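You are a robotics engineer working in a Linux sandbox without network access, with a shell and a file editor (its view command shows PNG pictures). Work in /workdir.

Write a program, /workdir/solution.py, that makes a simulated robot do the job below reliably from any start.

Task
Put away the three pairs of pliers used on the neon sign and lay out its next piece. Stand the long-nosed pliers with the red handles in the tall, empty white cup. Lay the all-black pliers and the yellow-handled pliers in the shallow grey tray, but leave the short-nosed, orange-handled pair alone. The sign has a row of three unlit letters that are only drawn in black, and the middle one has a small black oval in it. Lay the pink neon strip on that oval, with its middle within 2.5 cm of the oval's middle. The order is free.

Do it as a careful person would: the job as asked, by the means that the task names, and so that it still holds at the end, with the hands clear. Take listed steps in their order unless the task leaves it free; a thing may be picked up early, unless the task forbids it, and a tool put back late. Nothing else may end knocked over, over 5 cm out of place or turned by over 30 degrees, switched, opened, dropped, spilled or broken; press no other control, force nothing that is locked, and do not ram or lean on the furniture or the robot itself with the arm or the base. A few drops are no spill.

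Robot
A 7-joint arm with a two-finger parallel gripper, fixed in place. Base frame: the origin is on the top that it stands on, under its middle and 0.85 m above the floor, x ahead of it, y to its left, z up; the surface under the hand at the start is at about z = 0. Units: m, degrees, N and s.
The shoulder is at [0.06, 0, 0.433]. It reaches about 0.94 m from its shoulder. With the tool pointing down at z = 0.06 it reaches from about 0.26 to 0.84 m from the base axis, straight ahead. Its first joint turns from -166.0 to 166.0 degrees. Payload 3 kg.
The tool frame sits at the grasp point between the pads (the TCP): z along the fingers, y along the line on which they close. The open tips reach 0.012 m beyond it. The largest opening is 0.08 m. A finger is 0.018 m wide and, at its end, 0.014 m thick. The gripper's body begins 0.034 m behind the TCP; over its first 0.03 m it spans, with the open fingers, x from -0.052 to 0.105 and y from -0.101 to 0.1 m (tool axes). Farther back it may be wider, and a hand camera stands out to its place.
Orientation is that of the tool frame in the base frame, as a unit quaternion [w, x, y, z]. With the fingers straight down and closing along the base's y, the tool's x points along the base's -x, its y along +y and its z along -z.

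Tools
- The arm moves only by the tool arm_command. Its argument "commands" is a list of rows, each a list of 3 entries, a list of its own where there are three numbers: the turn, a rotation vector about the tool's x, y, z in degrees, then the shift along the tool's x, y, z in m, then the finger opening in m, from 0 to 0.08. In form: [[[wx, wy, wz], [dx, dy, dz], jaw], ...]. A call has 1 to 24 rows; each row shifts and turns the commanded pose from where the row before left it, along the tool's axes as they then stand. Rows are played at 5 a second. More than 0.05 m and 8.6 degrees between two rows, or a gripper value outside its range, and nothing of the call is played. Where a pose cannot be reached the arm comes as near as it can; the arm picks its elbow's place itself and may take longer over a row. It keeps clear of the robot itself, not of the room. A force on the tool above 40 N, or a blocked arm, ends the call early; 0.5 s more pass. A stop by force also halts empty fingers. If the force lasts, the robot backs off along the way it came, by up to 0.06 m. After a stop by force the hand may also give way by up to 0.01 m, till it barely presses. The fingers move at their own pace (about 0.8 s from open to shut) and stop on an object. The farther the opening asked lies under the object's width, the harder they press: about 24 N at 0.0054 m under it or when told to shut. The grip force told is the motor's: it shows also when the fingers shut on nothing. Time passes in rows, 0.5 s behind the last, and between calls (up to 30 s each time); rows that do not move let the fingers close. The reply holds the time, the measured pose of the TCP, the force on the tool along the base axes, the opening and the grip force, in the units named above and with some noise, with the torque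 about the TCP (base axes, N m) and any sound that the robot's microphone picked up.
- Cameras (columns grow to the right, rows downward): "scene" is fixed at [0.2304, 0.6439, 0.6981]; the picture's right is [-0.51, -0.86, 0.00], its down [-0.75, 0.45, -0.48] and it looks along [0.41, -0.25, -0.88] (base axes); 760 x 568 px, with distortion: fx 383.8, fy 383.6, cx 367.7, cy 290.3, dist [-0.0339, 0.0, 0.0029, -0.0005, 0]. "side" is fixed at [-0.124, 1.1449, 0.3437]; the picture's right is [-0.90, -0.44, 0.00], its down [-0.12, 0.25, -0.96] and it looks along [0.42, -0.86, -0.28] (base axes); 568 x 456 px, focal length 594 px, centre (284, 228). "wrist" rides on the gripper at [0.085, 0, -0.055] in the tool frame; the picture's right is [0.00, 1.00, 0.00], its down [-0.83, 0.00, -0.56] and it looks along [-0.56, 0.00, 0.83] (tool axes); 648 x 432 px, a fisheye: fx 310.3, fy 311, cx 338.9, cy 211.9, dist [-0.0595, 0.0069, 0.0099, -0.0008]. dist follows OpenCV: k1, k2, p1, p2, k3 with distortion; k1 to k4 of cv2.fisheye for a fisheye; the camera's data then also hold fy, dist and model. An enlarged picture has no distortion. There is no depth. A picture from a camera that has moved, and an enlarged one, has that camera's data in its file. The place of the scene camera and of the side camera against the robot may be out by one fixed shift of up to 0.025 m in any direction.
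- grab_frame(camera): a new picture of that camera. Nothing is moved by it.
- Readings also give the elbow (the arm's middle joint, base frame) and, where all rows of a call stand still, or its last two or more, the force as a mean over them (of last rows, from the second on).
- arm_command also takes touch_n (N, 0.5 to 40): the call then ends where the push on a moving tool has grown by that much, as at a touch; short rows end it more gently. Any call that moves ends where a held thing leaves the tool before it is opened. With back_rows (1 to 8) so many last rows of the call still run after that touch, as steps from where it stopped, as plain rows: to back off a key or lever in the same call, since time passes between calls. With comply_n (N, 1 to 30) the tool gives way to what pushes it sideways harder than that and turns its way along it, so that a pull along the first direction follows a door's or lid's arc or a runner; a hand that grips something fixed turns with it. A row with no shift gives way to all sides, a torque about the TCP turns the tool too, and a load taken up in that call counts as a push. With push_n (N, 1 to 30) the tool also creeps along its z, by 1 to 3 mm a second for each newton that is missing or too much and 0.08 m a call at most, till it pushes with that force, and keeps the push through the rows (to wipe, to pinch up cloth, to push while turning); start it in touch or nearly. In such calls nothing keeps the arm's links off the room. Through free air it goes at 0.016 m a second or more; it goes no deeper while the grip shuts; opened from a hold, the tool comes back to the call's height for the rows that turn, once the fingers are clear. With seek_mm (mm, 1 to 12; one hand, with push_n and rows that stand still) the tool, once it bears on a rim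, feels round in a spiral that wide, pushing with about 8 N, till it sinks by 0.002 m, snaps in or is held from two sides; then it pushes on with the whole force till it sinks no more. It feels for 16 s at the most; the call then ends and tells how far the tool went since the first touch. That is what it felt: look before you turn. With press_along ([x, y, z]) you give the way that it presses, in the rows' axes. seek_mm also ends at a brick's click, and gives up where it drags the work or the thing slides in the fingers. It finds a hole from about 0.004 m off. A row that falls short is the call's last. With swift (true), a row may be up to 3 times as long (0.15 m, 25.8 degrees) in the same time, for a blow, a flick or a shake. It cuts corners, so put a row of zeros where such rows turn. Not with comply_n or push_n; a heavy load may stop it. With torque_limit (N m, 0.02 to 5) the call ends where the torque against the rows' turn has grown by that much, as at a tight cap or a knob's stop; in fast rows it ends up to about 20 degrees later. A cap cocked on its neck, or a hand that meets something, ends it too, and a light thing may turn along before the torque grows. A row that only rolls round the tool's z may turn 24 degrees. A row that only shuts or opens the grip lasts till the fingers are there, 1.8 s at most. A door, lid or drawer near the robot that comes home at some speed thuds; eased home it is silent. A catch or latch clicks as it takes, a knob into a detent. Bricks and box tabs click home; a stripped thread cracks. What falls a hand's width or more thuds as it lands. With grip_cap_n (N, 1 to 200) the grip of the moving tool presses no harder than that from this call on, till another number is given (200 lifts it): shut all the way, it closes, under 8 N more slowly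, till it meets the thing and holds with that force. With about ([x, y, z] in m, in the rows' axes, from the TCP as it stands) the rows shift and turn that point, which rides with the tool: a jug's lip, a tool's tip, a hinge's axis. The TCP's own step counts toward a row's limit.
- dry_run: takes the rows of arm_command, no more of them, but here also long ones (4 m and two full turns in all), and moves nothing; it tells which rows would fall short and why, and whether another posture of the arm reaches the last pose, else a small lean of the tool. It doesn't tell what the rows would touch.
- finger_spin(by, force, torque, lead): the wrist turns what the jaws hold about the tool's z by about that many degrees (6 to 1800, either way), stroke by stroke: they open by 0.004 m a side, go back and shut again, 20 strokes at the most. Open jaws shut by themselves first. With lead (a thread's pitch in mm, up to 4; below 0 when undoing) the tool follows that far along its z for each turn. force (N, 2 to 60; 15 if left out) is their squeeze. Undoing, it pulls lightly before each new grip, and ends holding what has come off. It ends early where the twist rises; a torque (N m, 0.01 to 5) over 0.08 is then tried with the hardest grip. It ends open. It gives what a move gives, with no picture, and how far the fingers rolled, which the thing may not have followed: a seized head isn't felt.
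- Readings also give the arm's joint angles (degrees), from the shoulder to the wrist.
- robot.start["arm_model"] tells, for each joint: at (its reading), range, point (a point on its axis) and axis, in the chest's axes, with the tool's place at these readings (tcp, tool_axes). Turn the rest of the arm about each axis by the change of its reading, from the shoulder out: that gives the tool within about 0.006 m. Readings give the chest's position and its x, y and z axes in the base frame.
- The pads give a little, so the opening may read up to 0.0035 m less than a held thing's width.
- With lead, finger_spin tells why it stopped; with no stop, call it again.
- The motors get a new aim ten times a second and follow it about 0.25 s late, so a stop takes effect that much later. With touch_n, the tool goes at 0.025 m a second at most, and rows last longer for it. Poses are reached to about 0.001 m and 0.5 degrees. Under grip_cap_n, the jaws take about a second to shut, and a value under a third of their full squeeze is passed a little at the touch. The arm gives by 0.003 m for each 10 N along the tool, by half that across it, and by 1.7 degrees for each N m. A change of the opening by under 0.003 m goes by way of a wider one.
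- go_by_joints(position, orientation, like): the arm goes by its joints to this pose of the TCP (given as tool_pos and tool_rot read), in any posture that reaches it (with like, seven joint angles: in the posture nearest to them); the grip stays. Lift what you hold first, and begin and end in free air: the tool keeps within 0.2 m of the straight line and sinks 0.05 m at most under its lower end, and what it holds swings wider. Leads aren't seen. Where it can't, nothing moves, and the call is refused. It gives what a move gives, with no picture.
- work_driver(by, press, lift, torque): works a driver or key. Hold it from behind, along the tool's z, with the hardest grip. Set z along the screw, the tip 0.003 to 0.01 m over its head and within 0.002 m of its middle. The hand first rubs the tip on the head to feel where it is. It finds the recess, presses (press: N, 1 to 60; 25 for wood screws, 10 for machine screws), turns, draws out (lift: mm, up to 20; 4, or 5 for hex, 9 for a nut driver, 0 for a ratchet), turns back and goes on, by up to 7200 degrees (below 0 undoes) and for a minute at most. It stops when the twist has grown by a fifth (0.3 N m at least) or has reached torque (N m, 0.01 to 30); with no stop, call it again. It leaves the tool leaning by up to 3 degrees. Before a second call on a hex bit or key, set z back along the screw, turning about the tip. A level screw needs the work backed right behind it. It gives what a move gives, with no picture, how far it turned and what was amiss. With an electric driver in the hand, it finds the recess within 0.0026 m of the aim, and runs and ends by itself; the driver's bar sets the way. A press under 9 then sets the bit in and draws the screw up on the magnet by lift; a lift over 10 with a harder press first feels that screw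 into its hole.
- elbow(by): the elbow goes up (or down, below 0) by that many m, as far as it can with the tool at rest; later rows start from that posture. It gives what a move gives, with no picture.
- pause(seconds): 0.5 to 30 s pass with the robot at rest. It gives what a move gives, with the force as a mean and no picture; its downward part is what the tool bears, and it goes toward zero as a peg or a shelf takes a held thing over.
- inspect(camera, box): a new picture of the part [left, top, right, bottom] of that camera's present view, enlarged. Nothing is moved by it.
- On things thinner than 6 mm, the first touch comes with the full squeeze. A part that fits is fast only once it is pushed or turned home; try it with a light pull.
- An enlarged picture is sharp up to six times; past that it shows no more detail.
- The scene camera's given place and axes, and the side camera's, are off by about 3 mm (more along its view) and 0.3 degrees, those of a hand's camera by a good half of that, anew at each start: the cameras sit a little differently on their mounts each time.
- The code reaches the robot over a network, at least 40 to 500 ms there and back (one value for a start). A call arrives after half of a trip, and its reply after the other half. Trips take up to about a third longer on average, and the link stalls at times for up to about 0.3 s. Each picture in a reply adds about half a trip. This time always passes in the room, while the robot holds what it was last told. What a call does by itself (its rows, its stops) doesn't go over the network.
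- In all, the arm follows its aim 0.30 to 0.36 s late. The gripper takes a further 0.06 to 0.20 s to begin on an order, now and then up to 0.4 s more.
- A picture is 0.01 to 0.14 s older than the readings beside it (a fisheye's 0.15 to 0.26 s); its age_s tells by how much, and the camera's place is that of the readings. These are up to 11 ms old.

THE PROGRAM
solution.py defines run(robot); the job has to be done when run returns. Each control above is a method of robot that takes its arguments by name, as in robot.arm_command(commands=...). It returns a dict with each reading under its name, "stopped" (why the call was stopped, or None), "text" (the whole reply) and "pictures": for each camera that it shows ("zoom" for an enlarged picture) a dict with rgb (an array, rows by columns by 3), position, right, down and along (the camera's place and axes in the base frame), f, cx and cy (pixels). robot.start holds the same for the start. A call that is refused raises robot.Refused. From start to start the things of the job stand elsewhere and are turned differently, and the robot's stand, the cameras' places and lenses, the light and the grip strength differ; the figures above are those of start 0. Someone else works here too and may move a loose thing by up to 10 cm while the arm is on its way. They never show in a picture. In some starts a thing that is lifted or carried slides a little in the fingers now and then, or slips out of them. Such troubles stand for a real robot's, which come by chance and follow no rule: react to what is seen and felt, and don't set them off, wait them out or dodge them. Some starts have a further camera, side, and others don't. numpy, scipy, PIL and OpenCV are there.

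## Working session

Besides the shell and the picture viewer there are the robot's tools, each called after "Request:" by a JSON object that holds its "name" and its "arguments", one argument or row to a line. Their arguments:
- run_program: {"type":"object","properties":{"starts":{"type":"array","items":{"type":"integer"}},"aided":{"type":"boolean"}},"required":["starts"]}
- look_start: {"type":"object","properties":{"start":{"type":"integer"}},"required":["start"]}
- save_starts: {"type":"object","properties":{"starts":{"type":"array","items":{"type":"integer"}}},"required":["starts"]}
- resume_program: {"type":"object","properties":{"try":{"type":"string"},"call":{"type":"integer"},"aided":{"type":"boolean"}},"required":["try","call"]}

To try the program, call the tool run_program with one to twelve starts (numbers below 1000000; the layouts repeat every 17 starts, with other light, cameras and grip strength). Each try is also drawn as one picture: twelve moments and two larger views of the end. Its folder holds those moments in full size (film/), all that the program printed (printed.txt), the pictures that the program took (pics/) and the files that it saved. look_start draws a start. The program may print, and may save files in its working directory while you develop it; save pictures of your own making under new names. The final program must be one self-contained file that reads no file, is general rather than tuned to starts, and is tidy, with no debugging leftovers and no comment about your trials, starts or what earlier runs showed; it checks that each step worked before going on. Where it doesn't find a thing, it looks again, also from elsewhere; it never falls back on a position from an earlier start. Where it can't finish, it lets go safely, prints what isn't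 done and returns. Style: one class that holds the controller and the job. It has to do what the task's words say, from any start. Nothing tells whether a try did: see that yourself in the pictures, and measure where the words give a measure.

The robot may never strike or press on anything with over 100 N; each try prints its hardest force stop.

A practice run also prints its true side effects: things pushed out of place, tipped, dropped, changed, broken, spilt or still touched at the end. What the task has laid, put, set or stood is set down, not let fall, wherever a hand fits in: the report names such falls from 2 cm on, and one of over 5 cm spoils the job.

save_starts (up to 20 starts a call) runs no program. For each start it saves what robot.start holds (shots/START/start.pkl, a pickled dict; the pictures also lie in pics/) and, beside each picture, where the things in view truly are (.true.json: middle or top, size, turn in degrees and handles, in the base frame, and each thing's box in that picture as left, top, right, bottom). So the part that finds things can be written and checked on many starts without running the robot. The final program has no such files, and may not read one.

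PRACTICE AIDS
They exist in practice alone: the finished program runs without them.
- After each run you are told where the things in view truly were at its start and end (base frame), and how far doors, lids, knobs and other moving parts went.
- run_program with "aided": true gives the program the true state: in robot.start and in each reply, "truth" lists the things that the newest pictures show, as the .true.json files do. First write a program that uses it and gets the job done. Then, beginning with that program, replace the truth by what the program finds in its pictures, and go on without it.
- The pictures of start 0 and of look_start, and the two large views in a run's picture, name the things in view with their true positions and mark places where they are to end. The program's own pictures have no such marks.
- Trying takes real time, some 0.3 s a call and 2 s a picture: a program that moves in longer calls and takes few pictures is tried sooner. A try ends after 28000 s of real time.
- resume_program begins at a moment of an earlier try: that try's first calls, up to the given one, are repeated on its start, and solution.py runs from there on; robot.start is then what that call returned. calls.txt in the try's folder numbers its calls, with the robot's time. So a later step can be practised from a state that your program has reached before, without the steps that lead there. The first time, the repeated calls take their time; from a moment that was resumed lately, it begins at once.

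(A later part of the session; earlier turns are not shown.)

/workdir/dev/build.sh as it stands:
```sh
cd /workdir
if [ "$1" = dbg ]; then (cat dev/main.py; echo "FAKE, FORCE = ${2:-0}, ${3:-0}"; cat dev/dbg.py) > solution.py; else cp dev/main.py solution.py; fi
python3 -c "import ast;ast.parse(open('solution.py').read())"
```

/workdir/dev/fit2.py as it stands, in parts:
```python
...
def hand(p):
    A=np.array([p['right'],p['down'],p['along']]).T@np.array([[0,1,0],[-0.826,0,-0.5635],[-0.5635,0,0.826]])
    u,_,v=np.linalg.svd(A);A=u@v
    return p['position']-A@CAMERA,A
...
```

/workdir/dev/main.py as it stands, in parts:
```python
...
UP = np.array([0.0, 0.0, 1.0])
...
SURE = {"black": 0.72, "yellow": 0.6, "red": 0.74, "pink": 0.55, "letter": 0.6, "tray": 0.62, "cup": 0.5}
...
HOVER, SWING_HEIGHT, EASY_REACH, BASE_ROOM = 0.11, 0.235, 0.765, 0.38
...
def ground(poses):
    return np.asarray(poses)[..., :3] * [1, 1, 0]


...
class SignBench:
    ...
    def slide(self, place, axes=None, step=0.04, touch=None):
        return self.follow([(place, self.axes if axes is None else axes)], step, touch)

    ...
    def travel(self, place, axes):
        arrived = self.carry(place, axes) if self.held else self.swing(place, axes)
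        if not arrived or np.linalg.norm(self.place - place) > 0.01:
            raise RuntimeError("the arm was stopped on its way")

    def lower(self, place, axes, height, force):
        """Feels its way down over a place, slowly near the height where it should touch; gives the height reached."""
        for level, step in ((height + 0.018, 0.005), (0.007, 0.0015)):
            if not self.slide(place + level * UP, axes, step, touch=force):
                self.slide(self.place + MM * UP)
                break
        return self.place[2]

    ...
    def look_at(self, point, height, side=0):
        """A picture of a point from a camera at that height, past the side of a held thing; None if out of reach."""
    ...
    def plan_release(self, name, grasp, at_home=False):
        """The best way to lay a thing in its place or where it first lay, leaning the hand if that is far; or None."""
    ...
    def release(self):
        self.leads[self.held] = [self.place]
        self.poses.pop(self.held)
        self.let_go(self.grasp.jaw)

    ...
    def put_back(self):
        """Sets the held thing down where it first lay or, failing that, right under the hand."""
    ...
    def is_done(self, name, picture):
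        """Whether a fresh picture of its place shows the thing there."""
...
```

```bash
cd /workdir && sed -n 330,640p dev/main.py
```

```text
                    layer("light", 0.018, (inner * [1, 1, 1, -1, -1, -1], 0.08), (outer, 0.08))]
        return [layer("lines", CUP_HEIGHT, (ring(CUP_RADIUS), 1),
                      (ring(CUP_RADIUS - 0.007), -0.4), (ring(CUP_RADIUS + 0.007), -0.4))]

    @staticmethod
    def body(name, gape):
        """Points round all of a loose thing, in its own frame."""
        if name == "pink":
            return stroke(8, STRIP)[:, :3]
        width, length = HEADS[name]
        handles = mirrored(stroke(11, HANDLES[name] + [TAILS[name]]))[:, :3]
        return np.vstack([opened(handles, handles, gape), stroke(width, [(-24, 0), (length, 0)])[:, :3]])

    @staticmethod
    def footprint(grasp):
        """Points under and between the open fingers, in the gripped thing's frame."""
        lean = -np.cos(np.radians(grasp.flip)) * np.sin(np.radians(grasp.pitch)) * 0.003
        x, y = np.meshgrid(np.linspace(-0.009, 0.009, 4) + lean, np.linspace(-1, 1, 16) * (grasp.jaw / 2 + 0.014))
        return np.c_[x.ravel() + grasp.station, y.ravel() + grasp.offset, np.zeros(x.size)]

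    @staticmethod
    def hand_at(poses, grasp):
        """The tool's place on the ground and its axes when it grips a thing at these poses."""
        yaw = poses[..., 2]
        return laid(np.array([[grasp.station, grasp.offset, 0]]), poses)[..., 0, :], downward(yaw + grasp.flip, grasp.pitch)

    def outlines(self, name):
        """Points round the loose things other than this one."""
        return np.vstack([laid(self.body(other, pose[3]), pose) for other, pose in self.poses.items()
                          if other in GOALS and other != name] + [UP])

    def obstacles(self, name):
        """A search tree of what lies in this thing's way: the other loose things, the sign's tubes and the tray's wall."""
        points = [self.outlines(name), self.tubes]
        for x, y in (np.add(TRAY_RIM, 2), TRAY_FLOOR) if "tray" in self.poses else ():
            points.append(laid(along([(x, y), (-x, y), (-x, -y), (x, -y), (x, y)])[0], self.poses["tray"]))
        return cKDTree(np.vstack(points))

    def room_in_tray(self, points):
        """Least distance of each set of points inside the edge of the tray's floor."""
        tray = self.poses["tray"]
        local = (points - ground(tray)) @ turn("z", tray[2])
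        return (np.multiply(TRAY_FLOOR, MM) - np.abs(local[..., :2])).min(axis=(-1, -2))

    # ---------------------------------------------------------------- sight

    def photograph(self):
        """A picture of the hand camera with an image for each cue: brightness and the three colours."""
        self.take(self.robot.pause(seconds=0.5))
        return self.with_cues(self.robot.inspect(camera="wrist", box=VIEW)["pictures"]["zoom"])

    @staticmethod
    def with_cues(picture):
        logs = np.log(cv2.GaussianBlur(np.float32(picture["rgb"]), (0, 0), 0.7) + 8)
        colour = logs[..., 0] - logs[..., 1] + 1j * (logs[..., 1] - logs[..., 2])
        grey = colour[np.abs(colour) <= np.percentile(np.abs(colour), 60)]
        colour -= np.median(grey.real) + 1j * np.median(grey.imag)
        light, glint = logs.max(axis=2), int(0.0055 * picture["f"] / picture["position"][2]) | 1
        dark = cv2.morphologyEx(-light, cv2.MORPH_CLOSE, cv2.getStructuringElement(cv2.MORPH_ELLIPSE, (glint, glint)))
        cues = {"dark": dark, "light": light, "lines": light, "white": logs.min(axis=2),
                "hue": np.float32(np.angle(colour, deg=True))}
        for name, hue in HUES.items():
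            cues[name] = np.float32(np.abs(colour) * np.exp(-(wrapped(cues["hue"] - hue) / 20) ** 2))
        return {**picture, **cues}

    @staticmethod
    def sample(picture, cue, points):
        """A cue's values at base-frame points (M, N, 3); NaN outside the picture."""
        x, y, z = ((points - picture["position"]) @ np.array(picture[axis]) for axis in ("right", "down", "along"))
        scale = picture["f"] / np.maximum(z, 1e-4)
        u, v = (np.float32(np.clip(a * scale + picture[c], -9, 9999)) for a, c in ((x, "cx"), (y, "cy")))
        return cv2.remap(picture[cue], u, v, cv2.INTER_LINEAR, borderValue=np.nan)

    def agreement(self, picture, layers, spins, shifts, gapes=0):
        """How well (up to 1) the picture shows these edges under each rigid placement."""
        total, spins = 0, np.swapaxes(spins, -1, -2)
        for layer in layers:
            points = opened(layer.points, layer.points, gapes) @ spins + shifts[:, None]
            rays = points - picture["position"]
            distances = np.linalg.norm(rays, axis=2, keepdims=True)
            reach = np.maximum(0.0016, distances / picture["f"])

            def rise(ways):
                ways = ways @ spins
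                ways = ways - rays * (ways * rays).sum(axis=2, keepdims=True) / distances ** 2
                ways *= reach / np.linalg.norm(ways, axis=2, keepdims=True)
                return np.nan_to_num(self.sample(picture, layer.cue, points + ways) - self.sample(picture, layer.cue, points - ways))

            across = rise(opened(layer.normals, layer.points, gapes))
            if layer.cue == "lines":
                lengthwise = rise(np.cross(layer.normals, UP))
                votes = (across ** 2 - lengthwise ** 2) / (across ** 2 + lengthwise ** 2 + 0.04 ** 2)
            else:
                votes = across / np.hypot(across, 0.15)
            total = total + votes @ layer.weights
        return total / sum(layer.weights.clip(0).sum() for layer in layers)

    @staticmethod
    def climb(score, start, steps):
        """The best score near a start and where it lies, by ever finer grids."""
        grid, best = np.array(list(product(*[(0, -1, 1) if step else (0,) for step in steps]))), start
        for k in range(13):
            trials = best + grid * steps * 0.82 ** k
            scores = score(trials)
            best = trials[np.argmax(scores)]
        return scores.max(), best

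    def candidates(self, picture, name, centre, span, gape, upturned):
        """Rough poses within span of a centre, from correlating edge directions in a plan view."""
        layers = [layer._replace(points=opened(layer.points, layer.points, gape), normals=opened(layer.normals, layer.points, gape))
                  for layer in self.layers(name, upturned)]
        size, cell = np.linalg.norm(layers[0].points[:, :2], axis=1).max(), 0.002
        count = cv2.getOptimalDFTSize(int(2 * (span + size) / cell))
        ticks = (np.arange(count) - count // 2) * cell
        x, y = np.meshgrid(centre[0] + ticks, centre[1] + ticks)
        channels = []
        for layer in layers:
            plan = self.sample(picture, layer.cue, np.dstack([x, y, np.full_like(x, layer.points[0, 2])]))
            slope_y, slope_x = np.nan_to_num(np.gradient(cv2.GaussianBlur(plan, (5, 5), 0.8)))
            power, faint = (2, 0.015 ** 2) if layer.cue == "lines" else (1, 0.04)
            field = (slope_x + 1j * slope_y) ** power
            field /= np.abs(field) + faint
            channels += [(layer, power, part, cv2.dft(cv2.GaussianBlur(np.float32(part(field)), (0, 0), 0.6)))
                         for part in (np.real, np.imag)]
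        best, best_yaw = np.full(x.shape, -1, np.float32), np.zeros(x.shape)
        for yaw in np.arange(0, {"cup": 1, "tray": 180}.get(name, 360), np.degrees(2 * cell / size)):
            total, spin = 0, turn("z", yaw).T
            for layer, power, part, spectrum in channels:
                columns, rows, _ = np.round(layer.points @ spin / cell).astype(int).T
                kernel = np.zeros(x.shape, np.float32)
                np.add.at(kernel, (rows, columns), layer.weights * part((layer.normals @ spin @ [1, 1j, 0]) ** power))
                total = total + cv2.mulSpectrums(spectrum, cv2.dft(kernel), 0, conjB=True)
            score = cv2.idft(total, flags=cv2.DFT_REAL_OUTPUT)
            best_yaw[score > best] = yaw
            best = np.maximum(best, score)
        best[np.hypot(x - centre[0], y - centre[1]) > span] = -1
        peaks = np.flatnonzero(best == cv2.dilate(best, np.ones((5, 5), np.uint8)))
        return [np.array([x.flat[k], y.flat[k], best_yaw.flat[k], gape, upturned]) for k in peaks[np.argsort(-best.flat[peaks])[:6]]]

    def fit(self, picture, name, start):
        """The score and pose of the best fit of a thing near a rough pose; no score if its colour is wrong."""
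        layers = self.layers(name, start[4])
        middle = layers[0].points[:, 0].mean()

        def changed(changes):
            poses = start + changes
            poses[..., :3] -= middle * (heading(poses[..., 2]) - heading(start[2]))
            poses[..., 3] = poses[..., 3].clip(0)
            return poses

        def score(changes):
            poses = changed(changes)
            return self.agreement(picture, layers, turn("z", poses[:, 2]), ground(poses), poses[:, 3])

        steps = np.array([0.0015, 0.0015, 1.2 * (name != "cup"), 1.5 * (name in HANDLES), 0])
        quality, change = self.climb(score, np.zeros(5), steps)
        quality -= (0.8 - SURE[name]) * start[4]  # a black underside is easier to mistake
        return quality * (name not in GOALS or self.has_colour(picture, name, layers[0], changed(change))), changed(change)

    def has_colour(self, picture, name, layer, pose):
        """Whether the outline at this pose is filled with the thing's colour, and if black, is not another pair's."""
        inside, outside = (laid(opened(layer.points + depth * layer.normals, layer.points, pose[3]), pose)[None]
                           for depth in (0.003, -0.003))
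        if layer.cue != "dark":
            return np.mean(np.abs(wrapped(self.sample(picture, "hue", inside) - HUES[name])) < 16) > 0.5
        background = np.median(np.nan_to_num(self.sample(picture, "dark", outside)))
        apart = np.median(cKDTree(self.outlines(name)).query(ground(inside))[0])
        return apart > 0.004 and np.mean(self.sample(picture, "dark", inside) > background + 0.28) > 0.75

    def match(self, picture, name, centre, span, gape=0, upturned=False):
        """The score and pose of the likeliest place of a thing within span of a centre."""
        found = [self.fit(picture, name, rough) for rough in self.candidates(picture, name, centre, span, gape, upturned)]
        return max(found, key=lambda entry: entry[0])

    def spot(self, picture, name, centre, span):
        """Notes a thing's pose if the picture shows it within span of a centre."""
        best = (0, None)
        for gape, upturned in product((0, 8, 16, 24, 32) if name in HANDLES else (0,), range(1 + (name in ("red", "yellow")))):
            best = max(best, self.match(picture, name, centre, span, gape, upturned), key=lambda entry: entry[0])
            if best[0] > SURE[name] + 0.08:
                break
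        if best[0] < SURE[name]:
            return False
        self.poses[name], self.leads[name] = best[1], [best[1]]
        return True

    def spot_again(self, picture, name):
        """Refines a thing's pose from a close picture; tells whether it is still there."""
        known = self.poses[name]
        starts = [known] + self.candidates(picture, name, known, 0.02, known[3], known[4])
        found = [self.fit(picture, name, start) for start in starts if abs(wrapped(start[2] - known[2])) < 12]
        quality, pose = max(found, key=lambda entry: entry[0])
        if quality > SURE[name] - 0.12:
            self.poses[name] = pose
        return quality > SURE[name] - 0.12

    def spot_neighbours(self, picture, name, centre):
        for other in ("tray", *GOALS):
            if other not in (name, self.held) and other in self.poses:
                if np.linalg.norm(ground(self.poses[other]) - ground(centre)) < 0.25:
                    self.spot(picture, other, self.poses[other], 0.12)

    def look_at(self, point, height, side=0):
        """A picture of a point from a camera at that height, past the side of a held thing; None if out of reach."""
        yaws, pitches = np.array(list(product((0, -30, 30), (20, 10, 0, -10, -20, 32)))).T
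        axes = downward(azimuth(point) + side + yaws, pitches)
        rays = axes @ turn("y", 8 - CAMERA_PITCH) @ [0, 0.55 if self.held else 0, 1]
        places = point + rays * (height - point[2]) / rays[:, 2:] - axes @ CAMERA
        for k in np.flatnonzero(self.reachable(places, axes, places[:, 2], places[:, 2].clip(SWING_HEIGHT + 0.08))):
            self.travel(places[k], axes[k])
            return self.photograph()
        return None

    def spot_tubes(self, pictures, centre):
        """Notes the lit tubes round a place: unlike a reflection they shine at one spot in both pictures."""
        ticks = np.arange(-75, 76) * 0.002
        grid = np.dstack([*np.meshgrid(centre[0] + ticks, centre[1] + ticks), np.full((len(ticks),) * 2, 0.015)])
        before, now = (self.sample(picture, "light", grid) > np.percentile(picture["light"], 99.5) - 0.17 for picture in pictures)
        lit = cv2.morphologyEx(np.uint8(now) & cv2.dilate(np.uint8(before), np.ones((3, 3))), cv2.MORPH_OPEN, np.ones((2, 2)))
        self.tubes = ground(grid[lit > 0])

    def survey(self, names, sweep):
        """Looks over the bench from high up and notes where each thing may be, likeliest first."""
        found = {name: [] for name in names}
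        for radius, angle in sweep:
            centre = SHOULDER + radius * heading(angle)
            picture = self.look_at(centre, 0.62)
            for name in names:
                may_be_upturned = name in ("red", "yellow") and name in self.homes
                found[name] += [self.match(picture, name, centre, 0.45, 0, upturned) for upturned in range(1 + may_be_upturned)]
        for name in names:
            ranked = sorted(found[name], key=lambda entry: -entry[0])
            self.leads[name] = [pose for quality, pose in ranked[:3] if quality > SURE[name] - 0.15]
            if ranked[0][0] > SURE[name]:
                self.poses[name] = ranked[0][1]

    def locate(self, name):
        """Finds a thing from close by, searching anew if it is not where it was; gives the picture."""
        level = CUP_HEIGHT * (name == "cup")
        for sweep in (None,) if self.held else (None, *SWEEPS):
            if sweep:
                self.survey([name], sweep)
            for side, lead in product((0, 45), self.leads[name]):
                picture = self.look_at(ground(lead) + level * UP, LOOK_HEIGHTS.get(name, 0.33), side)
                if picture and (self.spot(picture, name, lead, 0.2) or name in self.poses and self.spot_again(picture, name)):
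                    return picture
        raise LookupError(f"nothing like the {name} one was found")

    def is_unmoved(self, picture, name):
        """Whether a thing that the picture shows only in part is where it was last seen."""
        return self.fit(picture, name, self.poses[name])[0] > SURE[name] - 0.33

    def gauged_grasp(self, picture, name, grasp):
        """The grasp as the picture shows it, in case the thing has slid or tipped; None if it is not seen in the fingers."""
        layers = self.layers(name, grasp.upturned)

        def score(changes):
            spins = self.axes @ np.swapaxes(downward(grasp.flip, grasp.pitch + changes[:, 3]), -1, -2)
            gripped = changes[:, :3] + [grasp.station, grasp.offset, grasp.height]
            quality = self.agreement(picture, layers, spins, self.place - (spins @ gripped[..., None])[..., 0])
            return quality - np.abs(changes) @ [2, 0, 12, 0.003]

        changes = np.array(list(product(np.arange(-10, 11) * 0.003, np.arange(-2, 3) * 0.0012, (0, -0.003, 0.003), range(-60, 61, 5))))
        level = self.climb(score, np.zeros(4), np.array([2 * MM, MM, 0, 0]))
        free = self.climb(score, changes[np.argmax(score(changes))], np.array([MM, MM, MM, 1.5]))
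        quality, (slid, _, sunk, tipped) = free if free[0] > level[0] + 0.08 else level
        if quality < 0.4:
            return None
        return grasp._replace(station=grasp.station + slid, pitch=grasp.pitch + tipped, height=grasp.height + sunk)

    def rim_is_round_hand(self):
        """Whether the cup's rim, seen from just above it, is still where the hand is going down."""
        picture, rim = self.photograph(), ring(CUP_RADIUS)
        layer = Layer("lines", rim[:, :3] + CUP_HEIGHT * UP, rim[:, 3:], np.ones(len(rim)))
        shifts = np.array(list(product(np.arange(-12, 13) * MM, np.arange(-12, 13) * MM, (-0.002, 0, 0.002))))
        return self.agreement(picture, [layer], np.eye(3), ground(self.poses["cup"]) + shifts).max() > 0.52

    def handles_in_cup(self, picture):
        """The share of the cup's white inner wall that something dark or red hides."""
        cup, rim = ground(self.poses["cup"]), ring(CUP_RADIUS - 0.004)
        facing = rim[rim[:, 3:] @ (picture["position"] - cup) > -0.035, :3]
        shades = self.sample(picture, "white", cup + facing + (CUP_HEIGHT - np.linspace(0.004, 0.07, 16))[:, None, None] * UP)
        return np.mean(shades < np.median(shades, axis=1, keepdims=True) - 0.6)

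    # ---------------------------------------------------------------- planning

    @staticmethod
    def likeness(grasp, miss):
        """How much a grasp is like one that failed; if that was stopped high up, the place of the hand's body counts."""
        if miss.height > 0.04:
            bodies = [g.station + 0.055 * np.cos(np.radians(g.flip)) * np.tan(np.radians(g.pitch)) for g in (grasp, miss)]
            return 9 * max(0, 1 - np.ptp(bodies) / 0.035) + 2 * (miss.flip == grasp.flip)
        same_spot = abs(miss.station - grasp.station) + abs(miss.offset - grasp.offset) < 0.005
        return 2 * same_spot + (miss.flip == grasp.flip) + (abs(miss.jaw - grasp.jaw) < MM)

    def rated_grasps(self, name):
        """All grasps with their merit, best first: room for the fingers counts most."""
        pose, rated = self.poses[name], []
        obstacles, bodies = self.obstacles(name), (self.body(name, pose[3]), self.body(name, 0))
        holds = [(station, 0, 0.4 * rank) for rank, station in enumerate(STATIONS[name])]
        for station, side, drawback in holds + [(station, side, 4.5) for station, side in MAKESHIFTS[name]]:
            across, shut = (body[(np.abs(body[:, 0] - station * MM) < 0.01) & (body[:, 1] * side >= 0), 1] for body in bodies)
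            slacks = (0.003, 0.004, 0.005) if side else (0.003, 0.004, 0.005, 0.006, 0.008)
            for (steepness, pitch), flip, slack in product(enumerate(PITCHES[name]), (0, 180), slacks):
                grasp = Grasp(station * MM, (across.min() + across.max()) / 2, flip, pitch, np.ptp(shut), np.ptp(across) + 2 * slack)
                room = obstacles.query(laid(self.footprint(grasp), pose))[0].min()
                missed = sum(self.likeness(grasp, miss) for miss in self.misses[name])
                detour = 6 * (name == "red" and not self.suits_cup(name, grasp))
                merit = min(room, slack, 0.005) / MM - 5 * (room < 0.0025) - 10 * slack
                merit -= max(drawback, detour) + steepness + flip / 120 + missed
                if grasp.jaw <= 0.08 and not (side and pose[3] > 12):
```

```bash
cd /workdir && sed -n 640,960p dev/main.py
```

```text
                if grasp.jaw <= 0.08 and not (side and pose[3] > 12):
                    rated.append((merit, grasp))
        return sorted(rated, reverse=True)

    def plan_grasp(self, name):
        """The best grasp from which the thing can also be put in its place."""
        rated, best = self.rated_grasps(name), {}
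        places, axes = map(np.array, zip(*[self.hand_at(self.poses[name], grasp) for _, grasp in rated]))
        usable = self.reachable(places, axes, 0.015, HOVER, SWING_HEIGHT + 0.04)
        for merit, grasp in compress(rated, usable & self.clear_of_cup(places, axes)):
            best.setdefault((grasp.flip, grasp.pitch, self.suits_cup(name, grasp)), (merit, grasp))
        plans = []
        for merit, grasp in best.values():
            if plans and merit < max(plans)[0] - 4:
                break
            release = self.plan_insertion(grasp) if self.suits_cup(name, grasp) else self.plan_release(name, grasp)
            if release:
                plans.append((merit + 0.2 * release.merit, grasp))
        if not plans:
            raise LookupError("no grasp is within reach")
        return max(plans)[1]

    @staticmethod
    def suits_cup(name, grasp):
        """Whether pliers held like this can be turned nose down, in the camera's view, and reach the cup's floor."""
        by_both_ends = grasp.station < -0.068 and abs(grasp.offset) < 0.005
        return name == "red" and by_both_ends and grasp.flip == 180 and grasp.pitch > PLIERS_LEAN - 92

    def tray_poses(self, name, grasp):
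        """Poses in which pliers and the open fingers fit into the tray, with the points that they cover."""
        tray, body = self.poses["tray"], self.body(name, 0)
        spots = np.array(list(product(np.arange(-9, 10) * 0.009, np.arange(-9, 10) * 0.006, [0], range(0, 360, 30))))
        yaws, middle = tray[2] + spots[:, 3], (body[:, 0].min() + body[:, 0].max()) / 2
        poses = laid(spots[:, :3], tray) - middle * heading(yaws) + np.outer(yaws, UP)
        points = laid(np.vstack([body, self.footprint(grasp)])[::2], poses)
        fits = self.room_in_tray(points) > 0.004
        return poses[fits], points[fits]

    def reach_left(self, points, other):
        """For each set of covered points, how far the arm must still reach to lay the other pliers beside it."""
        grasp = Grasp(STATIONS[other][0] * MM, 0, 0, 0, 0.045, 0.06)
        poses, other_points = self.tray_poses(other, grasp)

        def cells(covered):
            columns, rows = np.moveaxis(np.int32((covered[..., :2] - self.poses["tray"][:2]) / 0.01 + 20), -1, 0)
            marks = np.zeros((len(covered), 40, 40), np.float32)
            for right, up in product((0, 1), (0, 1)):
                marks[np.arange(len(covered))[:, None], rows + up, columns + right] = 1
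            return marks.reshape(len(covered), -1)

        reaches = np.linalg.norm(self.hand_at(poses, grasp)[0] - SHOULDER, axis=1)
        return np.where(cells(points) @ cells(other_points).T > 0, 1, reaches).min(axis=1)

    def plan_release(self, name, grasp, at_home=False):
        """The best way to lay a thing in its place or where it first lay, leaning the hand if that is far; or None."""
        in_tray = GOALS[name] == "tray" and not at_home
        if in_tray:
            poses, points = self.tray_poses(name, grasp)
        else:
            poses = self.homes[name][None]
            if name == "pink" and not at_home:
                poses = self.poses["letter"] + np.outer(np.arange(0, 360, 30), np.eye(5)[2])
            points = laid(np.vstack([self.body(name, 0), self.footprint(grasp)]), poses)
        places, axes = self.hand_at(poses, grasp)
        room, reach = self.obstacles(name).query(points)[0].min(axis=1), np.linalg.norm(places - SHOULDER, axis=1)
        merit = -np.abs(wrapped(poses[:, 2] + grasp.flip - azimuth(places))) / 90 - 30 * (room < 0.004)
        if in_tray:
            other = "yellow" if name == "black" else "black"
            if other not in self.poses or self.room_in_tray(ground(self.poses[other])[None]) < 0:
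                reach = np.maximum(reach, self.reach_left(points, other))
        merit += room.clip(0, 0.012) / MM - 20 * (reach - 0.6) - 250 * (reach - EASY_REACH).clip(0)
        outward, leans = heading(azimuth(places)), np.array([0, 4, 8, 12, 16])
        lifts = np.outer(((places[:, None] - points) @ outward[..., None]).max(axis=(1, 2)), np.sin(np.radians(leans)))
        merits = merit[:, None] - 0.4 * lifts / MM
        options = np.argwhere(lifts < 0.016)
        options = options[np.argsort(-merits[tuple(options.T)])]
        for start in range(0, len(options), 200):
            k, lean = options[start:start + 200].T
            leaning = Rotation.from_rotvec(leans[lean, None] * np.cross(outward[k], UP), degrees=True).as_matrix() @ axes[k]
            heights = grasp.height + lifts[k, lean]
            usable = self.reachable(places[k], leaning, heights, HOVER) & self.clear_of_cup(places[k], leaning)
            for n in np.flatnonzero(usable):
                return Release(merits[k[n], lean[n]], places[k[n]], leaning[n], heights[n])
        return None

    def plan_insertion(self, grasp):
        """The best way to bring the held pliers nose down onto the floor of the cup, or None."""
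        cup = ground(self.poses["cup"])
        height = FLOOR_HEIGHT + (HEADS["red"][1] * MM - grasp.station) * np.sin(np.radians(PLIERS_LEAN))
        ways = azimuth(cup) + np.array([80, 65, 95, 50, -80, -65, -50, 35, -35])
        axes, places = downward(ways, grasp.pitch - PLIERS_LEAN), cup - CUP_SETBACK * heading(ways)
        usable = self.reachable(places, axes, height, height + CUP_HEIGHT + 0.025)
        return next((Release(16, places[k], axes[k], height) for k in np.flatnonzero(usable)), None)

    # ---------------------------------------------------------------- the job

    def pick(self, name):
        self.set_jaw(0.08)
        if GOALS[name] not in self.poses or name == "red":
            picture = self.locate(GOALS[name])
            if name == "red" and self.is_done(name, picture):
                return
        before, picture = self.poses.get(name), self.locate(name)
        if before is None or np.linalg.norm(ground(self.poses[name] - before)) > 0.015:
            self.misses[name] = []
        self.homes.setdefault(name, self.poses[name])
        self.spot_neighbours(picture, name, self.poses[name])
        for _ in range(2):
            grasp = self.plan_grasp(name)
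            place, axes = self.hand_at(self.poses[name], grasp)
            try:
                self.travel(place + HOVER * UP, axes)
            except (RuntimeError, self.robot.Refused):
                self.misses[name].append(grasp._replace(height=self.place[2]))
                raise
            close_up = self.photograph()
            if not self.spot_again(close_up, name):
                self.misses[name].append(grasp._replace(station=1))
                raise RuntimeError("it is no longer where it was")
            self.spot_tubes((picture, close_up), place)
            grasp = self.plan_grasp(name)
            if self.hand_at(self.poses[name], grasp)[1][:, 1] @ axes[:, 1] > 0:
                break
        else:
            raise RuntimeError("no grasp is sure")
        place, axes = self.hand_at(self.poses[name], grasp)
        self.jaw = float(grasp.jaw)
        if not self.slide(place + HOVER * UP, axes):
            raise RuntimeError("the arm was stopped on its way")
        hold = self.grip(name, grasp, place, axes)
        if hold is None:
            self.misses[name].append(grasp._replace(height=self.place[2]))
            self.let_go(grasp.jaw)
            raise RuntimeError("the fingers did not get round it")
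        self.held, self.grasp, self.misses[name] = name, hold, []
        self.slide(self.place + 0.03 * UP, step=0.01)

    def grip(self, name, grasp, place, axes):
        """Goes down and shuts the fingers; gives the hold if depth, opening and picture all bear it out."""
        misses = len(self.misses[name])
        if self.lower(place, axes, grasp.height, 4) > 0.023 + 0.005 * min(misses, 8):
            return None
        self.set_jaw(0.0)
        width = self.reading["width"]
        if not max(0.003, grasp.width - 0.014) < width < min(grasp.width + 0.005, grasp.jaw - 0.003):
            return None
        hold = grasp._replace(jaw=width + 0.012, height=self.place[2], upturned=self.poses[name][4])
        seen = self.gauged_grasp(self.photograph(), name, hold)
        return hold if seen and abs(seen.station - hold.station) < 0.012 or misses > 2 else None

    def let_go(self, width):
        self.held = None
        self.set_jaw(min(width, 0.08))
        self.slide(self.place + 0.02 * UP, step=0.01)
        self.rise(HOVER)

    def release(self):
        self.leads[self.held] = [self.place]
        self.poses.pop(self.held)
        self.let_go(self.grasp.jaw)

    def corrected(self, plan, picture):
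        """The plan's place, axes and height, amended for how the held thing has slid or tipped on the way."""
        before = self.grasp
        self.grasp = self.gauged_grasp(picture, self.held, before) or before
        lengthwise = plan.axes @ downward(before.flip, before.pitch)[0]
        shift = (self.grasp.station - before.station) * lengthwise
        tip = np.clip(self.grasp.pitch, -15, 40) - np.clip(before.pitch, -15, 40)
        return plan.place + ground(shift), plan.axes @ turn("y", tip), plan.height + shift[2]

    def lay(self, name, leeway):
        """Sets the held thing down in the tray or on the oval."""
        for looked_again in (False, True):
            plan = self.plan_release(name, self.grasp._replace(pitch=np.clip(self.grasp.pitch, -15, 40)))
            if plan is None:
                raise RuntimeError("there is no free place within reach")
            self.travel(plan.place + HOVER * UP, plan.axes)
            picture = self.photograph()
            if looked_again or self.is_unmoved(picture, GOALS[name]):
                break
            self.spot_neighbours(self.locate(GOALS[name]), name, plan.place)
        place, axes, height = self.corrected(plan, picture)
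        if self.lower(place, axes, height, 3) > height + 0.008 + leeway:
            self.rise(HOVER)
            self.spot_neighbours(self.locate(GOALS[name]), name, place)
            raise RuntimeError("something is in the way")
        self.release()

    def stand_in_cup(self):
        """Brings the held pliers nose down into the cup, watching that its rim is round them, and lets go."""
        plan = self.plan_insertion(self.grasp)
        if plan is None:
            raise LookupError("the cup is out of reach")
        above = plan.place + (plan.height + CUP_HEIGHT + 0.025) * UP
        self.travel(above, plan.axes)
        place, axes, height = self.corrected(plan, self.photograph())
        if not (self.slide(place + (height + 0.07) * UP, axes, 0.005, touch=2.5) and self.rim_is_round_hand()
                and self.lower(place, axes, height, 3) < height + 0.02):
            self.slide(above, axes, 0.01)
            self.locate("cup")
            raise RuntimeError("the nose did not go into the cup")
        self.slide(self.place + 0.003 * UP)
        self.held = None
        self.poses.pop("red")
        self.leads["red"] = [place]
        self.set_jaw(self.grasp.jaw + 0.003)
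        self.slide(self.place - 0.06 * axes[:, 2] + 0.02 * UP, step=0.01)
        self.rise(above[2])

    def put_back(self):
        """Sets the held thing down where it first lay or, failing that, right under the hand."""
        name = self.held
        plan = self.plan_release(name, self.grasp, at_home=True)
        if plan:
            with suppress(self.robot.Refused):
                self.travel(plan.place + HOVER * UP, plan.axes)
        self.lower(ground(self.place), self.axes, self.grasp.height, 3)
        self.release()

    def is_done(self, name, picture):
        """Whether a fresh picture of its place shows the thing there."""
        goal = self.poses[GOALS[name]]
        if name == "red":
            return self.handles_in_cup(picture) > 0.02
        if not self.spot(picture, name, goal, 0.15):
            return False
        pose = self.poses[name]
        if name == "pink":
            return np.linalg.norm(ground(pose - goal)) < 0.01
        return self.room_in_tray(laid(self.body(name, pose[3]), pose)) > -0.006

    def put_away(self, name, attempt):
        """One go at a step, from wherever the last one left off; tells whether the thing is now in its place."""
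        if not self.held:
            self.pick(name)
        if not self.held:
            return True
        if self.suits_cup(name, self.grasp):
            self.stand_in_cup()
        elif name == "red":
            self.put_back()
            return False
        else:
            self.lay(name, leeway=0.004 * attempt)
        self.set_jaw(0.08)
        return self.is_done(name, self.locate(GOALS[name]))

    def see_to(self, name):
        for attempt in range(TRIES):
            try:
                if self.put_away(name, attempt):
                    return
            except (RuntimeError, self.robot.Refused) as trouble:
                print(f"{STEPS[name]}: {trouble}")
            except LookupError as trouble:
                print(f"{STEPS[name]}: {trouble}")
                break
        if self.held:
            with suppress(RuntimeError, self.robot.Refused):
                self.put_back()

    def undone(self):
        names = []
        for goal in ("letter", "tray", "cup"):
            waiting = [name for name in GOALS if GOALS[name] == goal]
            with suppress(RuntimeError, LookupError, self.robot.Refused):
                picture = self.locate(goal)
                waiting = [name for name in waiting if not self.is_done(name, picture)]
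            names += waiting
        return [name for name in GOALS if name in names]

    def work(self):
        with suppress(RuntimeError, self.robot.Refused):
            self.survey(list(SURE), SWEEPS[0])
        self.homes, waiting = dict(self.poses), list(GOALS)
        for _ in range(ROUNDS):
            for name in waiting:
                self.see_to(name)
            waiting = self.undone()
            if not waiting:
                break
        print("Not done: " + ", ".join(STEPS[name] for name in waiting) if waiting else "All done.")


def run(robot):
    SignBench(robot).work()
```

```bash
cd /workdir && cat dev/dbg.py | head -120; sh dev/story.sh 015_start6 125 152 | cut -c1-220
```

```text
import time, traceback
LOG = open('log.txt', 'w')
def log(*a): print(*a, file=LOG, flush=True)
def rr(x, n=4): return None if x is None else np.round(np.array(x, float), n).tolist()
KEYS = {'black side pliers': 'black', 'yellow and black pliers': 'yellow', 'long nose pliers': 'red', 'pink neon piece': 'pink', 'white pen cup': 'cup', 'tray for cut strokes': 'tray'}
class Spy:
    def __init__(s, r): s.r = r; s.start = r.start; s.Refused = r.Refused; s.n = 0; s.T = {}; s.drops = {}; s.rng = np.random.default_rng(int(time.time()))
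    def __getattr__(s, k):
        def f(**kw):
            s.n += 1
            b = s.b
            if FAKE and k == 'arm_command' and b.held and 'touch_n' not in kw and len(kw['commands']) >= 7 and s.drops.get(b.held, 0) < FAKE and s.rng.random() < 0.8:
                s.drops[b.held] = s.drops.get(b.held, 0) + 1
                rows = kw['commands']; j = min(int(s.rng.integers(1, len(rows) - 1)), 16); log('   FAKE DROP at row', j, 'of', len(rows))
                kw = dict(commands=rows[:j] + [[a, c, 0.08] for a, c, _ in (rows[j:j + 3] + [[[0] * 3, [0] * 3, 0]] * 3)[:3]] + [[[0] * 3, [0] * 3, 0.0]] * 5)
            r = getattr(s.r, k)(**kw)
            if k == 'inspect': log(f'#{s.n} PIC')
            elif k != 'pause': log(f'#{s.n} {k[:3]} t={r["time_s"]}', r['tool_pos'], 'w', r['width'], f"g{r['grip_force']}" if r['grip_force'] > 1 else '', (r['stopped'] or '').replace('the force on the tool changed by as much as was asked', 'TOUCH').split(';')[0][:90] + (' F' + str(r['force']) if r['stopped'] else ''), r['joint angles'] if k == 'go_by_joints' else '')
            for t in r.get('truth') or []:
                if t['name'] in KEYS:
                    v = np.r_[t.get('centre') or t['top'], t['yaw'], t.get('tilt', 0)]
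                    o = s.T.get(t['name'])
                    if o is None or np.abs(v - o)[:3].max() > 0.002 or np.abs(v - o)[3:].max() > 2:
                        log('      TRUE', KEYS[t['name']], rr(v), 'rel', rr(np.linalg.norm(v[:3] - r['tool_pos'])) if 'tool_pos' in r else ''); s.T[t['name']] = v
            return r
        return f
class Dbg(SignBench):
    def spot_again(s, p, name):
        s.best = 0; r = super().spot_again(p, name); log('   match', name, 0, f'{s.best:.2f}', rr(s.poses[name])); return r
    def fit(s, *a):
        r = super().fit(*a); s.last = r[0]; s.best = max(getattr(s, 'best', 0), r[0]); return r
    def handles_in_cup(s, p):
        r = super().handles_in_cup(p); log('   DONE handles', rr(r, 3)); return r
    def match(s, p, name, c, span, gape=0, up=False):
        r = super().match(p, name, c, span, gape, up)
        if span < 0.4 or r[0] > SURE[name] - .15: log('   match', name, gape, f'{r[0]:.2f}', rr(r[1]))
        return r
    def plan_grasp(s, name):
        g = super().plan_grasp(name); log('   GRASP', name, rr(g)); return g
    def gauged_grasp(s, p, name, grasp):
        s.q = []; g = super().gauged_grasp(p, name, grasp); d = np.subtract(g or grasp, grasp)
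        log('   GAUGE', name, 'held' if s.held else 'grip', rr(s.q, 2), 'slid', rr(d[0] * 1e3, 0), 'tip', rr(d[3], 0), 'sunk', rr(d[6] * 1e3, 0)); return g
    def climb(s, *a):
        r = SignBench.climb(*a); s.q = getattr(s, 'q', [])[-1:] + [r[0]]; return r
    def is_unmoved(s, p, name):
        r = super().is_unmoved(p, name); log('   UNMOVED', name, r, rr(s.last, 2)); return r
    def agreement(s, p, L, *a):
        r = super().agreement(p, L, *a)
        if len(L[0].points) == 72: log('   RIM', rr(r.max(), 2))
        return r
    def spot_tubes(s, P, c):
        super().spot_tubes(P, c); log('   tubes', len(s.tubes))
    def is_done(s, name, p):
        r = super().is_done(name, p); log('   DONE?', name, r); return r
def print(*a, _p=print, **k):
    if 'file' not in k: _p('>>>', *a, file=LOG, flush=True)
    _p(*a, **k)
if FORCE:
    for k in ('black', 'yellow'): STATIONS[k] = STATIONS[k][:1]
    _rg = SignBench.rated_grasps
    def rg(s, name):
        r = _rg(s, name)
        if name == 'pink' or (name == 'red' and getattr(s, 'moved', 0) > 1): return r
        s.moved = getattr(s, 'moved', 0) + (name == 'red')
        return [x for x in r if (abs(x[1].offset) > .005 if FORCE == 1 else x[1].station > 0)]
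    SignBench.rated_grasps = rg
def run(robot):
    b = Dbg(Spy(robot)); b.robot.b = b; t = time.process_time()
    try: b.work()
    except Exception: log(traceback.format_exc()); print('CRASH', traceback.format_exc()[-600:])
    log('cpu', time.process_time() - t)
    T red [0.25,0.185,0.017,-8.0,2.0]
#125 see cup:0.69@0.068,0.532,0,g0
DONE handles 0.0
DONE? red False
#129 see red:0.84@0.276,0.187,350,g5 pink:0.91@0.397,0.330,89,g0
GRASP red [0.008,0.0,0.0,25.0,0.014,0.024,0.017,0.0]
#135 see red:0.95@0.271,0.190,351,g7
GRASP red [-0.038,0.0,0.0,25.0,0.0367,0.0527,0.017,0.0]
#138 touch [0.2343,0.197,0.015]
    T red [0.251,0.187,0.017,-10.0,2.0]
GAUGE red grip [0.83,0.87] slid -6.0 tip 0.0 sunk 0.0
#145 touch [0.4613,0.0184,0.0982]
```

```bash
cd /workdir && ls runs | tail -12; ls runs/015_start6 | head; sed -n 138,150p runs/015_start6/calls.txt | cut -c1-260
```

```text
014_start12
014_start13
014_start14
014_start15
014_start16
014_start3
015_start22
015_start28
015_start35
015_start40
015_start46
015_start6
calls.txt
film
film.png
log.txt
pics
printed.txt
solution.py
138 338.0 s arm_command
139 339.3 s arm_command
140 341.2 s arm_command
141 342.7 s pause
142 343.1 s inspect
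143 345.4 s arm_command
144 350.7 s arm_command
145 352.7 s arm_command
146 354.0 s arm_command
147 355.9 s arm_command
148 357.5 s arm_command
149 359.6 s arm_command
150 361.7 s arm_command
```

```bash
cd /workdir && awk '/^#14[0-9] /,/^#151 /' runs/015_start6/log.txt | head -40 | cut -c1-220; ls runs/015_start6/pics | tr '\n' ' ' | cut -c1-1500
```

```text
#140 arm t=341.2 [0.235, 0.1962, 0.0159] w 0.0349 g34.3  
      TRUE red [0.251, 0.187, 0.017, -10.0, 2.0] rel 0.0185
#142 PIC
   GAUGE red grip [0.83, 0.87] slid -6.0 tip 0.0 sunk 0.0
#143 arm t=345.4 [0.2341, 0.197, 0.0449] w 0.0349 g34.1  
      TRUE red [0.25, 0.188, 0.046, -10.0, 2.0] rel 0.0183
#144 arm t=350.7 [0.4603, 0.0172, 0.1107] w 0.0327 g34.2  
      TRUE red [0.45, 0.007, 0.111, -106.0, 3.0] rel 0.0145
#145 arm t=352.7 [0.4613, 0.0184, 0.0982] w 0.0302 g33.9 stopped in row 5: TOUCH F[0.7, -0.1, -1.2] 
      TRUE red [0.452, 0.012, 0.099, -105.0, 3.0] rel 0.0113
#146 arm t=354.0 [0.4613, 0.0185, 0.0989] w 0.0302 g34.0  
#147 arm t=355.9 [0.4613, 0.0185, 0.0989] w 0.0463   
      TRUE red [0.459, 0.01, 0.009, -101.0, 0.0] rel 0.0903
#148 arm t=357.5 [0.4617, 0.0182, 0.1187] w 0.0463   
#149 arm t=359.6 [0.4617, 0.0182, 0.1187] w 0.0798   
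#150 arm t=361.7 [0.4611, 0.0172, 0.2952] w 0.0798   
#151 go_ t=365.5 [0.0689, 0.5617, 0.339] w 0.0798   [88.1, 19.5, 1.1, 103.5, -0.5, 77.0, 0.5]
000_scene.json 000_scene.png 000_side.json 000_side.png 000_wrist.json 000_wrist.png 005_zoom.json 005_zoom.png 009_zoom.json 009_zoom.png 013_zoom.json 013_zoom.png 017_zoom.json 017_zoom.png 024_zoom.json 024_zoom.png 031_zoom.json 031_zoom.png 040_zoom.json 040_zoom.png 046_zoom.json 046_zoom.png 060_zoom.json 060_zoom.png 067_zoom.json 067_zoom.png 073_zoom.json 073_zoom.png 082_zoom.json 082_zoom.png 088_zoom.json 088_zoom.png 101_zoom.json 101_zoom.png 106_zoom.json 106_zoom.png 110_zoom.json 110_zoom.png 116_zoom.json 116_zoom.png 130_zoom.json 130_zoom.png 135_zoom.json 135_zoom.png 141_zoom.json 141_zoom.png 149_zoom.json 149_zoom.png 156_zoom.json 156_zoom.png 160_zoom.json 160_zoom.png 167_zoom.json 167_zoom.png 175_zoom.json 175_zoom.png 187_zoom.json 187_zoom.png 191_zoom.json 191_zoom.png 197_zoom.json 197_zoom.png 205_zoom.json 205_zoom.png 210_zoom.json 210_zoom.png 214_zoom.json 214_zoom.png 226_zoom.json 226_zoom.png 231_zoom.json 231_zoom.png 237_zoom.json 237_zoom.png 244_zoom.json 244_zoom.png 252_zoom.json 252_zoom.png 257_zoom.json 257_zoom.png 265_zoom.json 265_zoom.png 269_zoom.json 269_zoom.png 281_zoom.json 281_zoom.png 284_zoom.json 284_zoom.png 288_zoom.json 288_zoom.png 291_zoom.json 291_zoom.png 
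```

```bash
cd /workdir && cat runs/014_start3/printed.txt | head -20; sh dev/story.sh 014_start3 | cut -c1-200 | sed -n 1,70p
```

```text
black pliers into the tray: it slipped out of the fingers
yellow pliers into the tray: it slipped out of the fingers
yellow pliers into the tray: the fingers did not get round it
yellow pliers into the tray: the fingers did not get round it
yellow pliers into the tray: the fingers did not get round it
yellow pliers into the tray: the fingers did not get round it
yellow pliers into the tray: the fingers did not get round it
yellow pliers into the tray: the fingers did not get round it
yellow pliers into the tray: the fingers did not get round it
All done.
    T red [0.45,0.056,0.009,-104.0,0.0]
    T cup [0.015,0.635,0.004,35.0,0.0]
    T black [0.528,0.043,0.009,87.0,0.0]
    T tray [0.413,0.7,0.003,90.0,0.0]
    T yellow [0.578,-0.029,0.009,113.0,0.0]
    T pink [0.397,0.378,0.01,90.0,0.0]
#4 see yellow:0.61@0.563,-0.001,111,g0 red:0.96@0.455,0.032,258,g0 cup:0.43@0.637,-0.039,0,g0
#7 see black:0.93@0.527,0.104,88,g0 yellow:0.77@0.563,0.000,110,g0 red:0.94@0.455,0.034,258,g0 pink:0.9@0.400,0.382,90,g0 letter:0.91@0.499,0.222,90,g0 tray:0.35@0.527,0.416,86,g0 cup:0.4@0.366,-0.301
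#10 see black:0.92@0.525,0.110,88,g1 yellow:0.75@0.563,0.005,110,g0 red:0.95@0.455,0.036,258,g0 pink:0.87@0.399,0.383,90,g0 letter:0.93@0.498,0.224,90,g0 tray:0.66@0.413,0.704,-0,g0 cup:0.38@0.467,0.7
#13 see pink:0.88@0.398,0.383,89,g0 tray:0.75@0.415,0.704,0,g0 cup:0.72@0.015,0.637,0,g0
#18 see black:0.86@0.525,0.107,88,g1 yellow:0.79@0.561,0.003,110,g0 red:0.95@0.454,0.035,258,g0
GRASP black [-0.058,0.0,0.0,0.0,0.0443,0.0569,0.017,0.0]
#23 see black:0.8@0.524,0.104,88,g0
GRASP black [-0.05,0.0,0.0,0.0,0.0413,0.0535,0.017,0.0]
#26 touch [0.5217,0.0536,0.0165]
#30 arm t=84.1 [0.5019, 0.1836, 0.1118] w 0.0 g30.1 stopped in row 8: the held thing left the tool F[0.2, -0.1, 0.2] 
>>> black pliers into the tray: it slipped out of the fingers
    T black [0.524,0.045,0.009,90.0,0.0]
#35 see black:0.86@0.517,0.110,91,g0 yellow:0.77@0.560,0.003,111,g0 red:0.95@0.454,0.035,258,g0
GRASP black [-0.058,0.0,0.0,0.0,0.0443,0.0525,0.017,0.0]
#40 see black:0.75@0.516,0.105,91,g0
GRASP black [-0.058,0.0,0.0,0.0,0.0443,0.0523,0.017,0.0]
#43 touch [0.5171,0.0477,0.0164]
GAUGE black [0.73,0.74] [-0.058,0.0,0.0,0.0,0.0443,0.0525,0.0175,0.0] [0.0028,0.0,0.0,0.0,0.0,0.0,0.0,0.0]
UNMOVED tray True 0.28
#51 touch [0.4278,0.6765,0.0186]
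    T black [0.431,0.686,0.009,-150.0,0.0]
#60 see tray:0.65@0.413,0.703,180,g0 black:0.87@0.381,0.652,210,g0
DONE? black True
#65 see yellow:0.78@0.562,0.002,111,g0 red:0.96@0.454,0.034,258,g1
GRASP yellow [-0.028,0.0,0.0,0.0,0.0475,0.0576,0.017,0.0]
#70 see yellow:0.68@0.560,-0.000,110,g1
GRASP yellow [-0.028,0.0,0.0,0.0,0.0475,0.0601,0.017,0.0]
#73 touch [0.5702,-0.0268,0.0167]
GAUGE yellow [0.35,0.47] [-0.028,0.0,0.0,0.0,0.0475,0.0547,0.0177,0.0] [0.0119,0.0,0.0,5.026,0.0,0.0,-0.0,0.0]
UNMOVED tray False 0.17
#84 see tray:0.49@0.412,0.705,180,g0 black:0.8@0.384,0.649,212,g0
GAUGE yellow [0.58,0.6] [-0.0161,0.0,0.0,5.026,0.0475,0.0547,0.0177,0.0] [0.001,0.0,0.0,0.0,0.0,0.0,0.0,0.0]
UNMOVED tray False 0.18
#90 arm t=239.7 [0.3647, 0.6839, 0.1118] w 0.0 g28.6 stopped in row 6: the held thing left the tool F[1.3, 0.3, 0.2] 
>>> yellow pliers into the tray: it slipped out of the fingers
    T yellow [0.411,0.735,0.009,-135.0,0.0]
#95 see yellow:0.77@0.389,0.710,221,g3 tray:0.72@0.413,0.703,180,g0 black:0.86@0.381,0.652,210,g0
GRASP yellow [-0.035,0.0,0.0,20.0,0.0493,0.0593,0.017,0.0]
#100 see yellow:0.7@0.390,0.708,220,g4
GRASP yellow [-0.035,0.0,0.0,20.0,0.0493,0.0688,0.017,0.0]
#103 touch [0.4169,0.7318,0.0289]
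>>> yellow pliers into the tray: the fingers did not get round it
#112 see yellow:0.74@0.389,0.711,220,g3 tray:0.84@0.414,0.704,0,g0 black:0.89@0.381,0.652,211,g0
GRASP yellow [-0.028,0.0,0.0,20.0,0.0475,0.0572,0.017,0.0]
#117 see yellow:0.71@0.391,0.708,220,g5
GRASP yellow [-0.028,0.0,0.0,20.0,0.0475,0.0663,0.017,0.0]
#120 touch [0.4119,0.7266,0.0289]
>>> yellow pliers into the tray: the fingers did not get round it
#129 see yellow:0.73@0.391,0.708,223,g2 tray:0.85@0.413,0.704,180,g0 black:0.89@0.381,0.652,211,g0
GRASP yellow [-0.043,0.0,0.0,30.0,0.0502,0.0582,0.017,0.0]
#134 see yellow:0.72@0.390,0.709,220,g4
GRASP yellow [-0.043,0.0,0.0,30.0,0.0502,0.0702,0.017,0.0]
#137 touch [0.4235,0.7366,0.0295]
>>> yellow pliers into the tray: the fingers did not get round it
#147 see yellow:0.71@0.391,0.709,223,g3 tray:0.84@0.413,0.704,180,g0 black:0.88@0.381,0.652,210,g0
GRASP yellow [-0.035,0.0,0.0,20.0,0.0493,0.0573,0.017,0.0]
#152 see yellow:0.68@0.392,0.710,220,g5
GRASP yellow [-0.035,0.0,0.0,20.0,0.0493,0.0652,0.017,0.0]
#155 touch [0.4189,0.7328,0.029]
>>> yellow pliers into the tray: the fingers did not get round it
#165 see yellow:0.72@0.392,0.709,223,g3 tray:0.85@0.414,0.704,0,g0 black:0.88@0.381,0.652,210,g0
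GRASP yellow [-0.028,0.0,180.0,-15.0,0.0475,0.0552,0.017,0.0]
#170 see yellow:0.76@0.389,0.711,221,g3
GRASP yellow [-0.028,0.0,180.0,-15.0,0.0475,0.0596,0.017,0.0]
```

```bash
cd /workdir && python3 - <<'E'
p='dev/main.py'; s=open(p).read()
old=s[s.index('    def put_back(self):'):s.index('    def is_done(self, name, picture):')]
new='''    def put_back(self):
        """Sets the held thing down where it first lay or, failing that, right under the hand."""
        plan = self.plan_release(self.held, self.grasp, at_home=True)
        if plan:
            with suppress(RuntimeError, self.robot.Refused):
                self.travel(plan.place + HOVER * UP, plan.axes)
        for _ in range(3 * bool(self.held)):  # a shift in the fingers feels like a touch, but only once
            self.slide(self.place + 0.006 * UP)
            if self.lower(ground(self.place), self.axes, self.grasp.height, 3) < self.grasp.height + 0.015:
                break
        if self.held:
            self.release()

'''
s=s.replace(old,new)
s=s.replace('''            picture = self.look_at(centre, 0.62)
            for name in names:
                may_be''','''            picture = self.look_at(centre, 0.62)
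            for name in names if picture else ():
                may_be''')
s=s.replace("            if ranked[0][0] > SURE[name]:\n","            if ranked and ranked[0][0] > SURE[name]:\n")
open(p,'w').write(s)
E
sh dev/build.sh dbg; diff dev/main.py dev/main_015.py
```

```text
557c557
<             for name in names if picture else ():
---
>             for name in names:
563c563
<             if ranked and ranked[0][0] > SURE[name]:
---
>             if ranked[0][0] > SURE[name]:
851c851,852
<         plan = self.plan_release(self.held, self.grasp, at_home=True)
---
>         name = self.held
>         plan = self.plan_release(name, self.grasp, at_home=True)
853c854
<             with suppress(RuntimeError, self.robot.Refused):
---
>             with suppress(self.robot.Refused):
855,860c856,857
<         for _ in range(3 * bool(self.held)):  # a shift in the fingers feels like a touch, but only once
<             self.slide(self.place + 0.006 * UP)
<             if self.lower(ground(self.place), self.axes, self.grasp.height, 3) < self.grasp.height + 0.015:
<                 break
<         if self.held:
<             self.release()
---
>         self.lower(ground(self.place), self.axes, self.grasp.height, 3)
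>         self.release()
```

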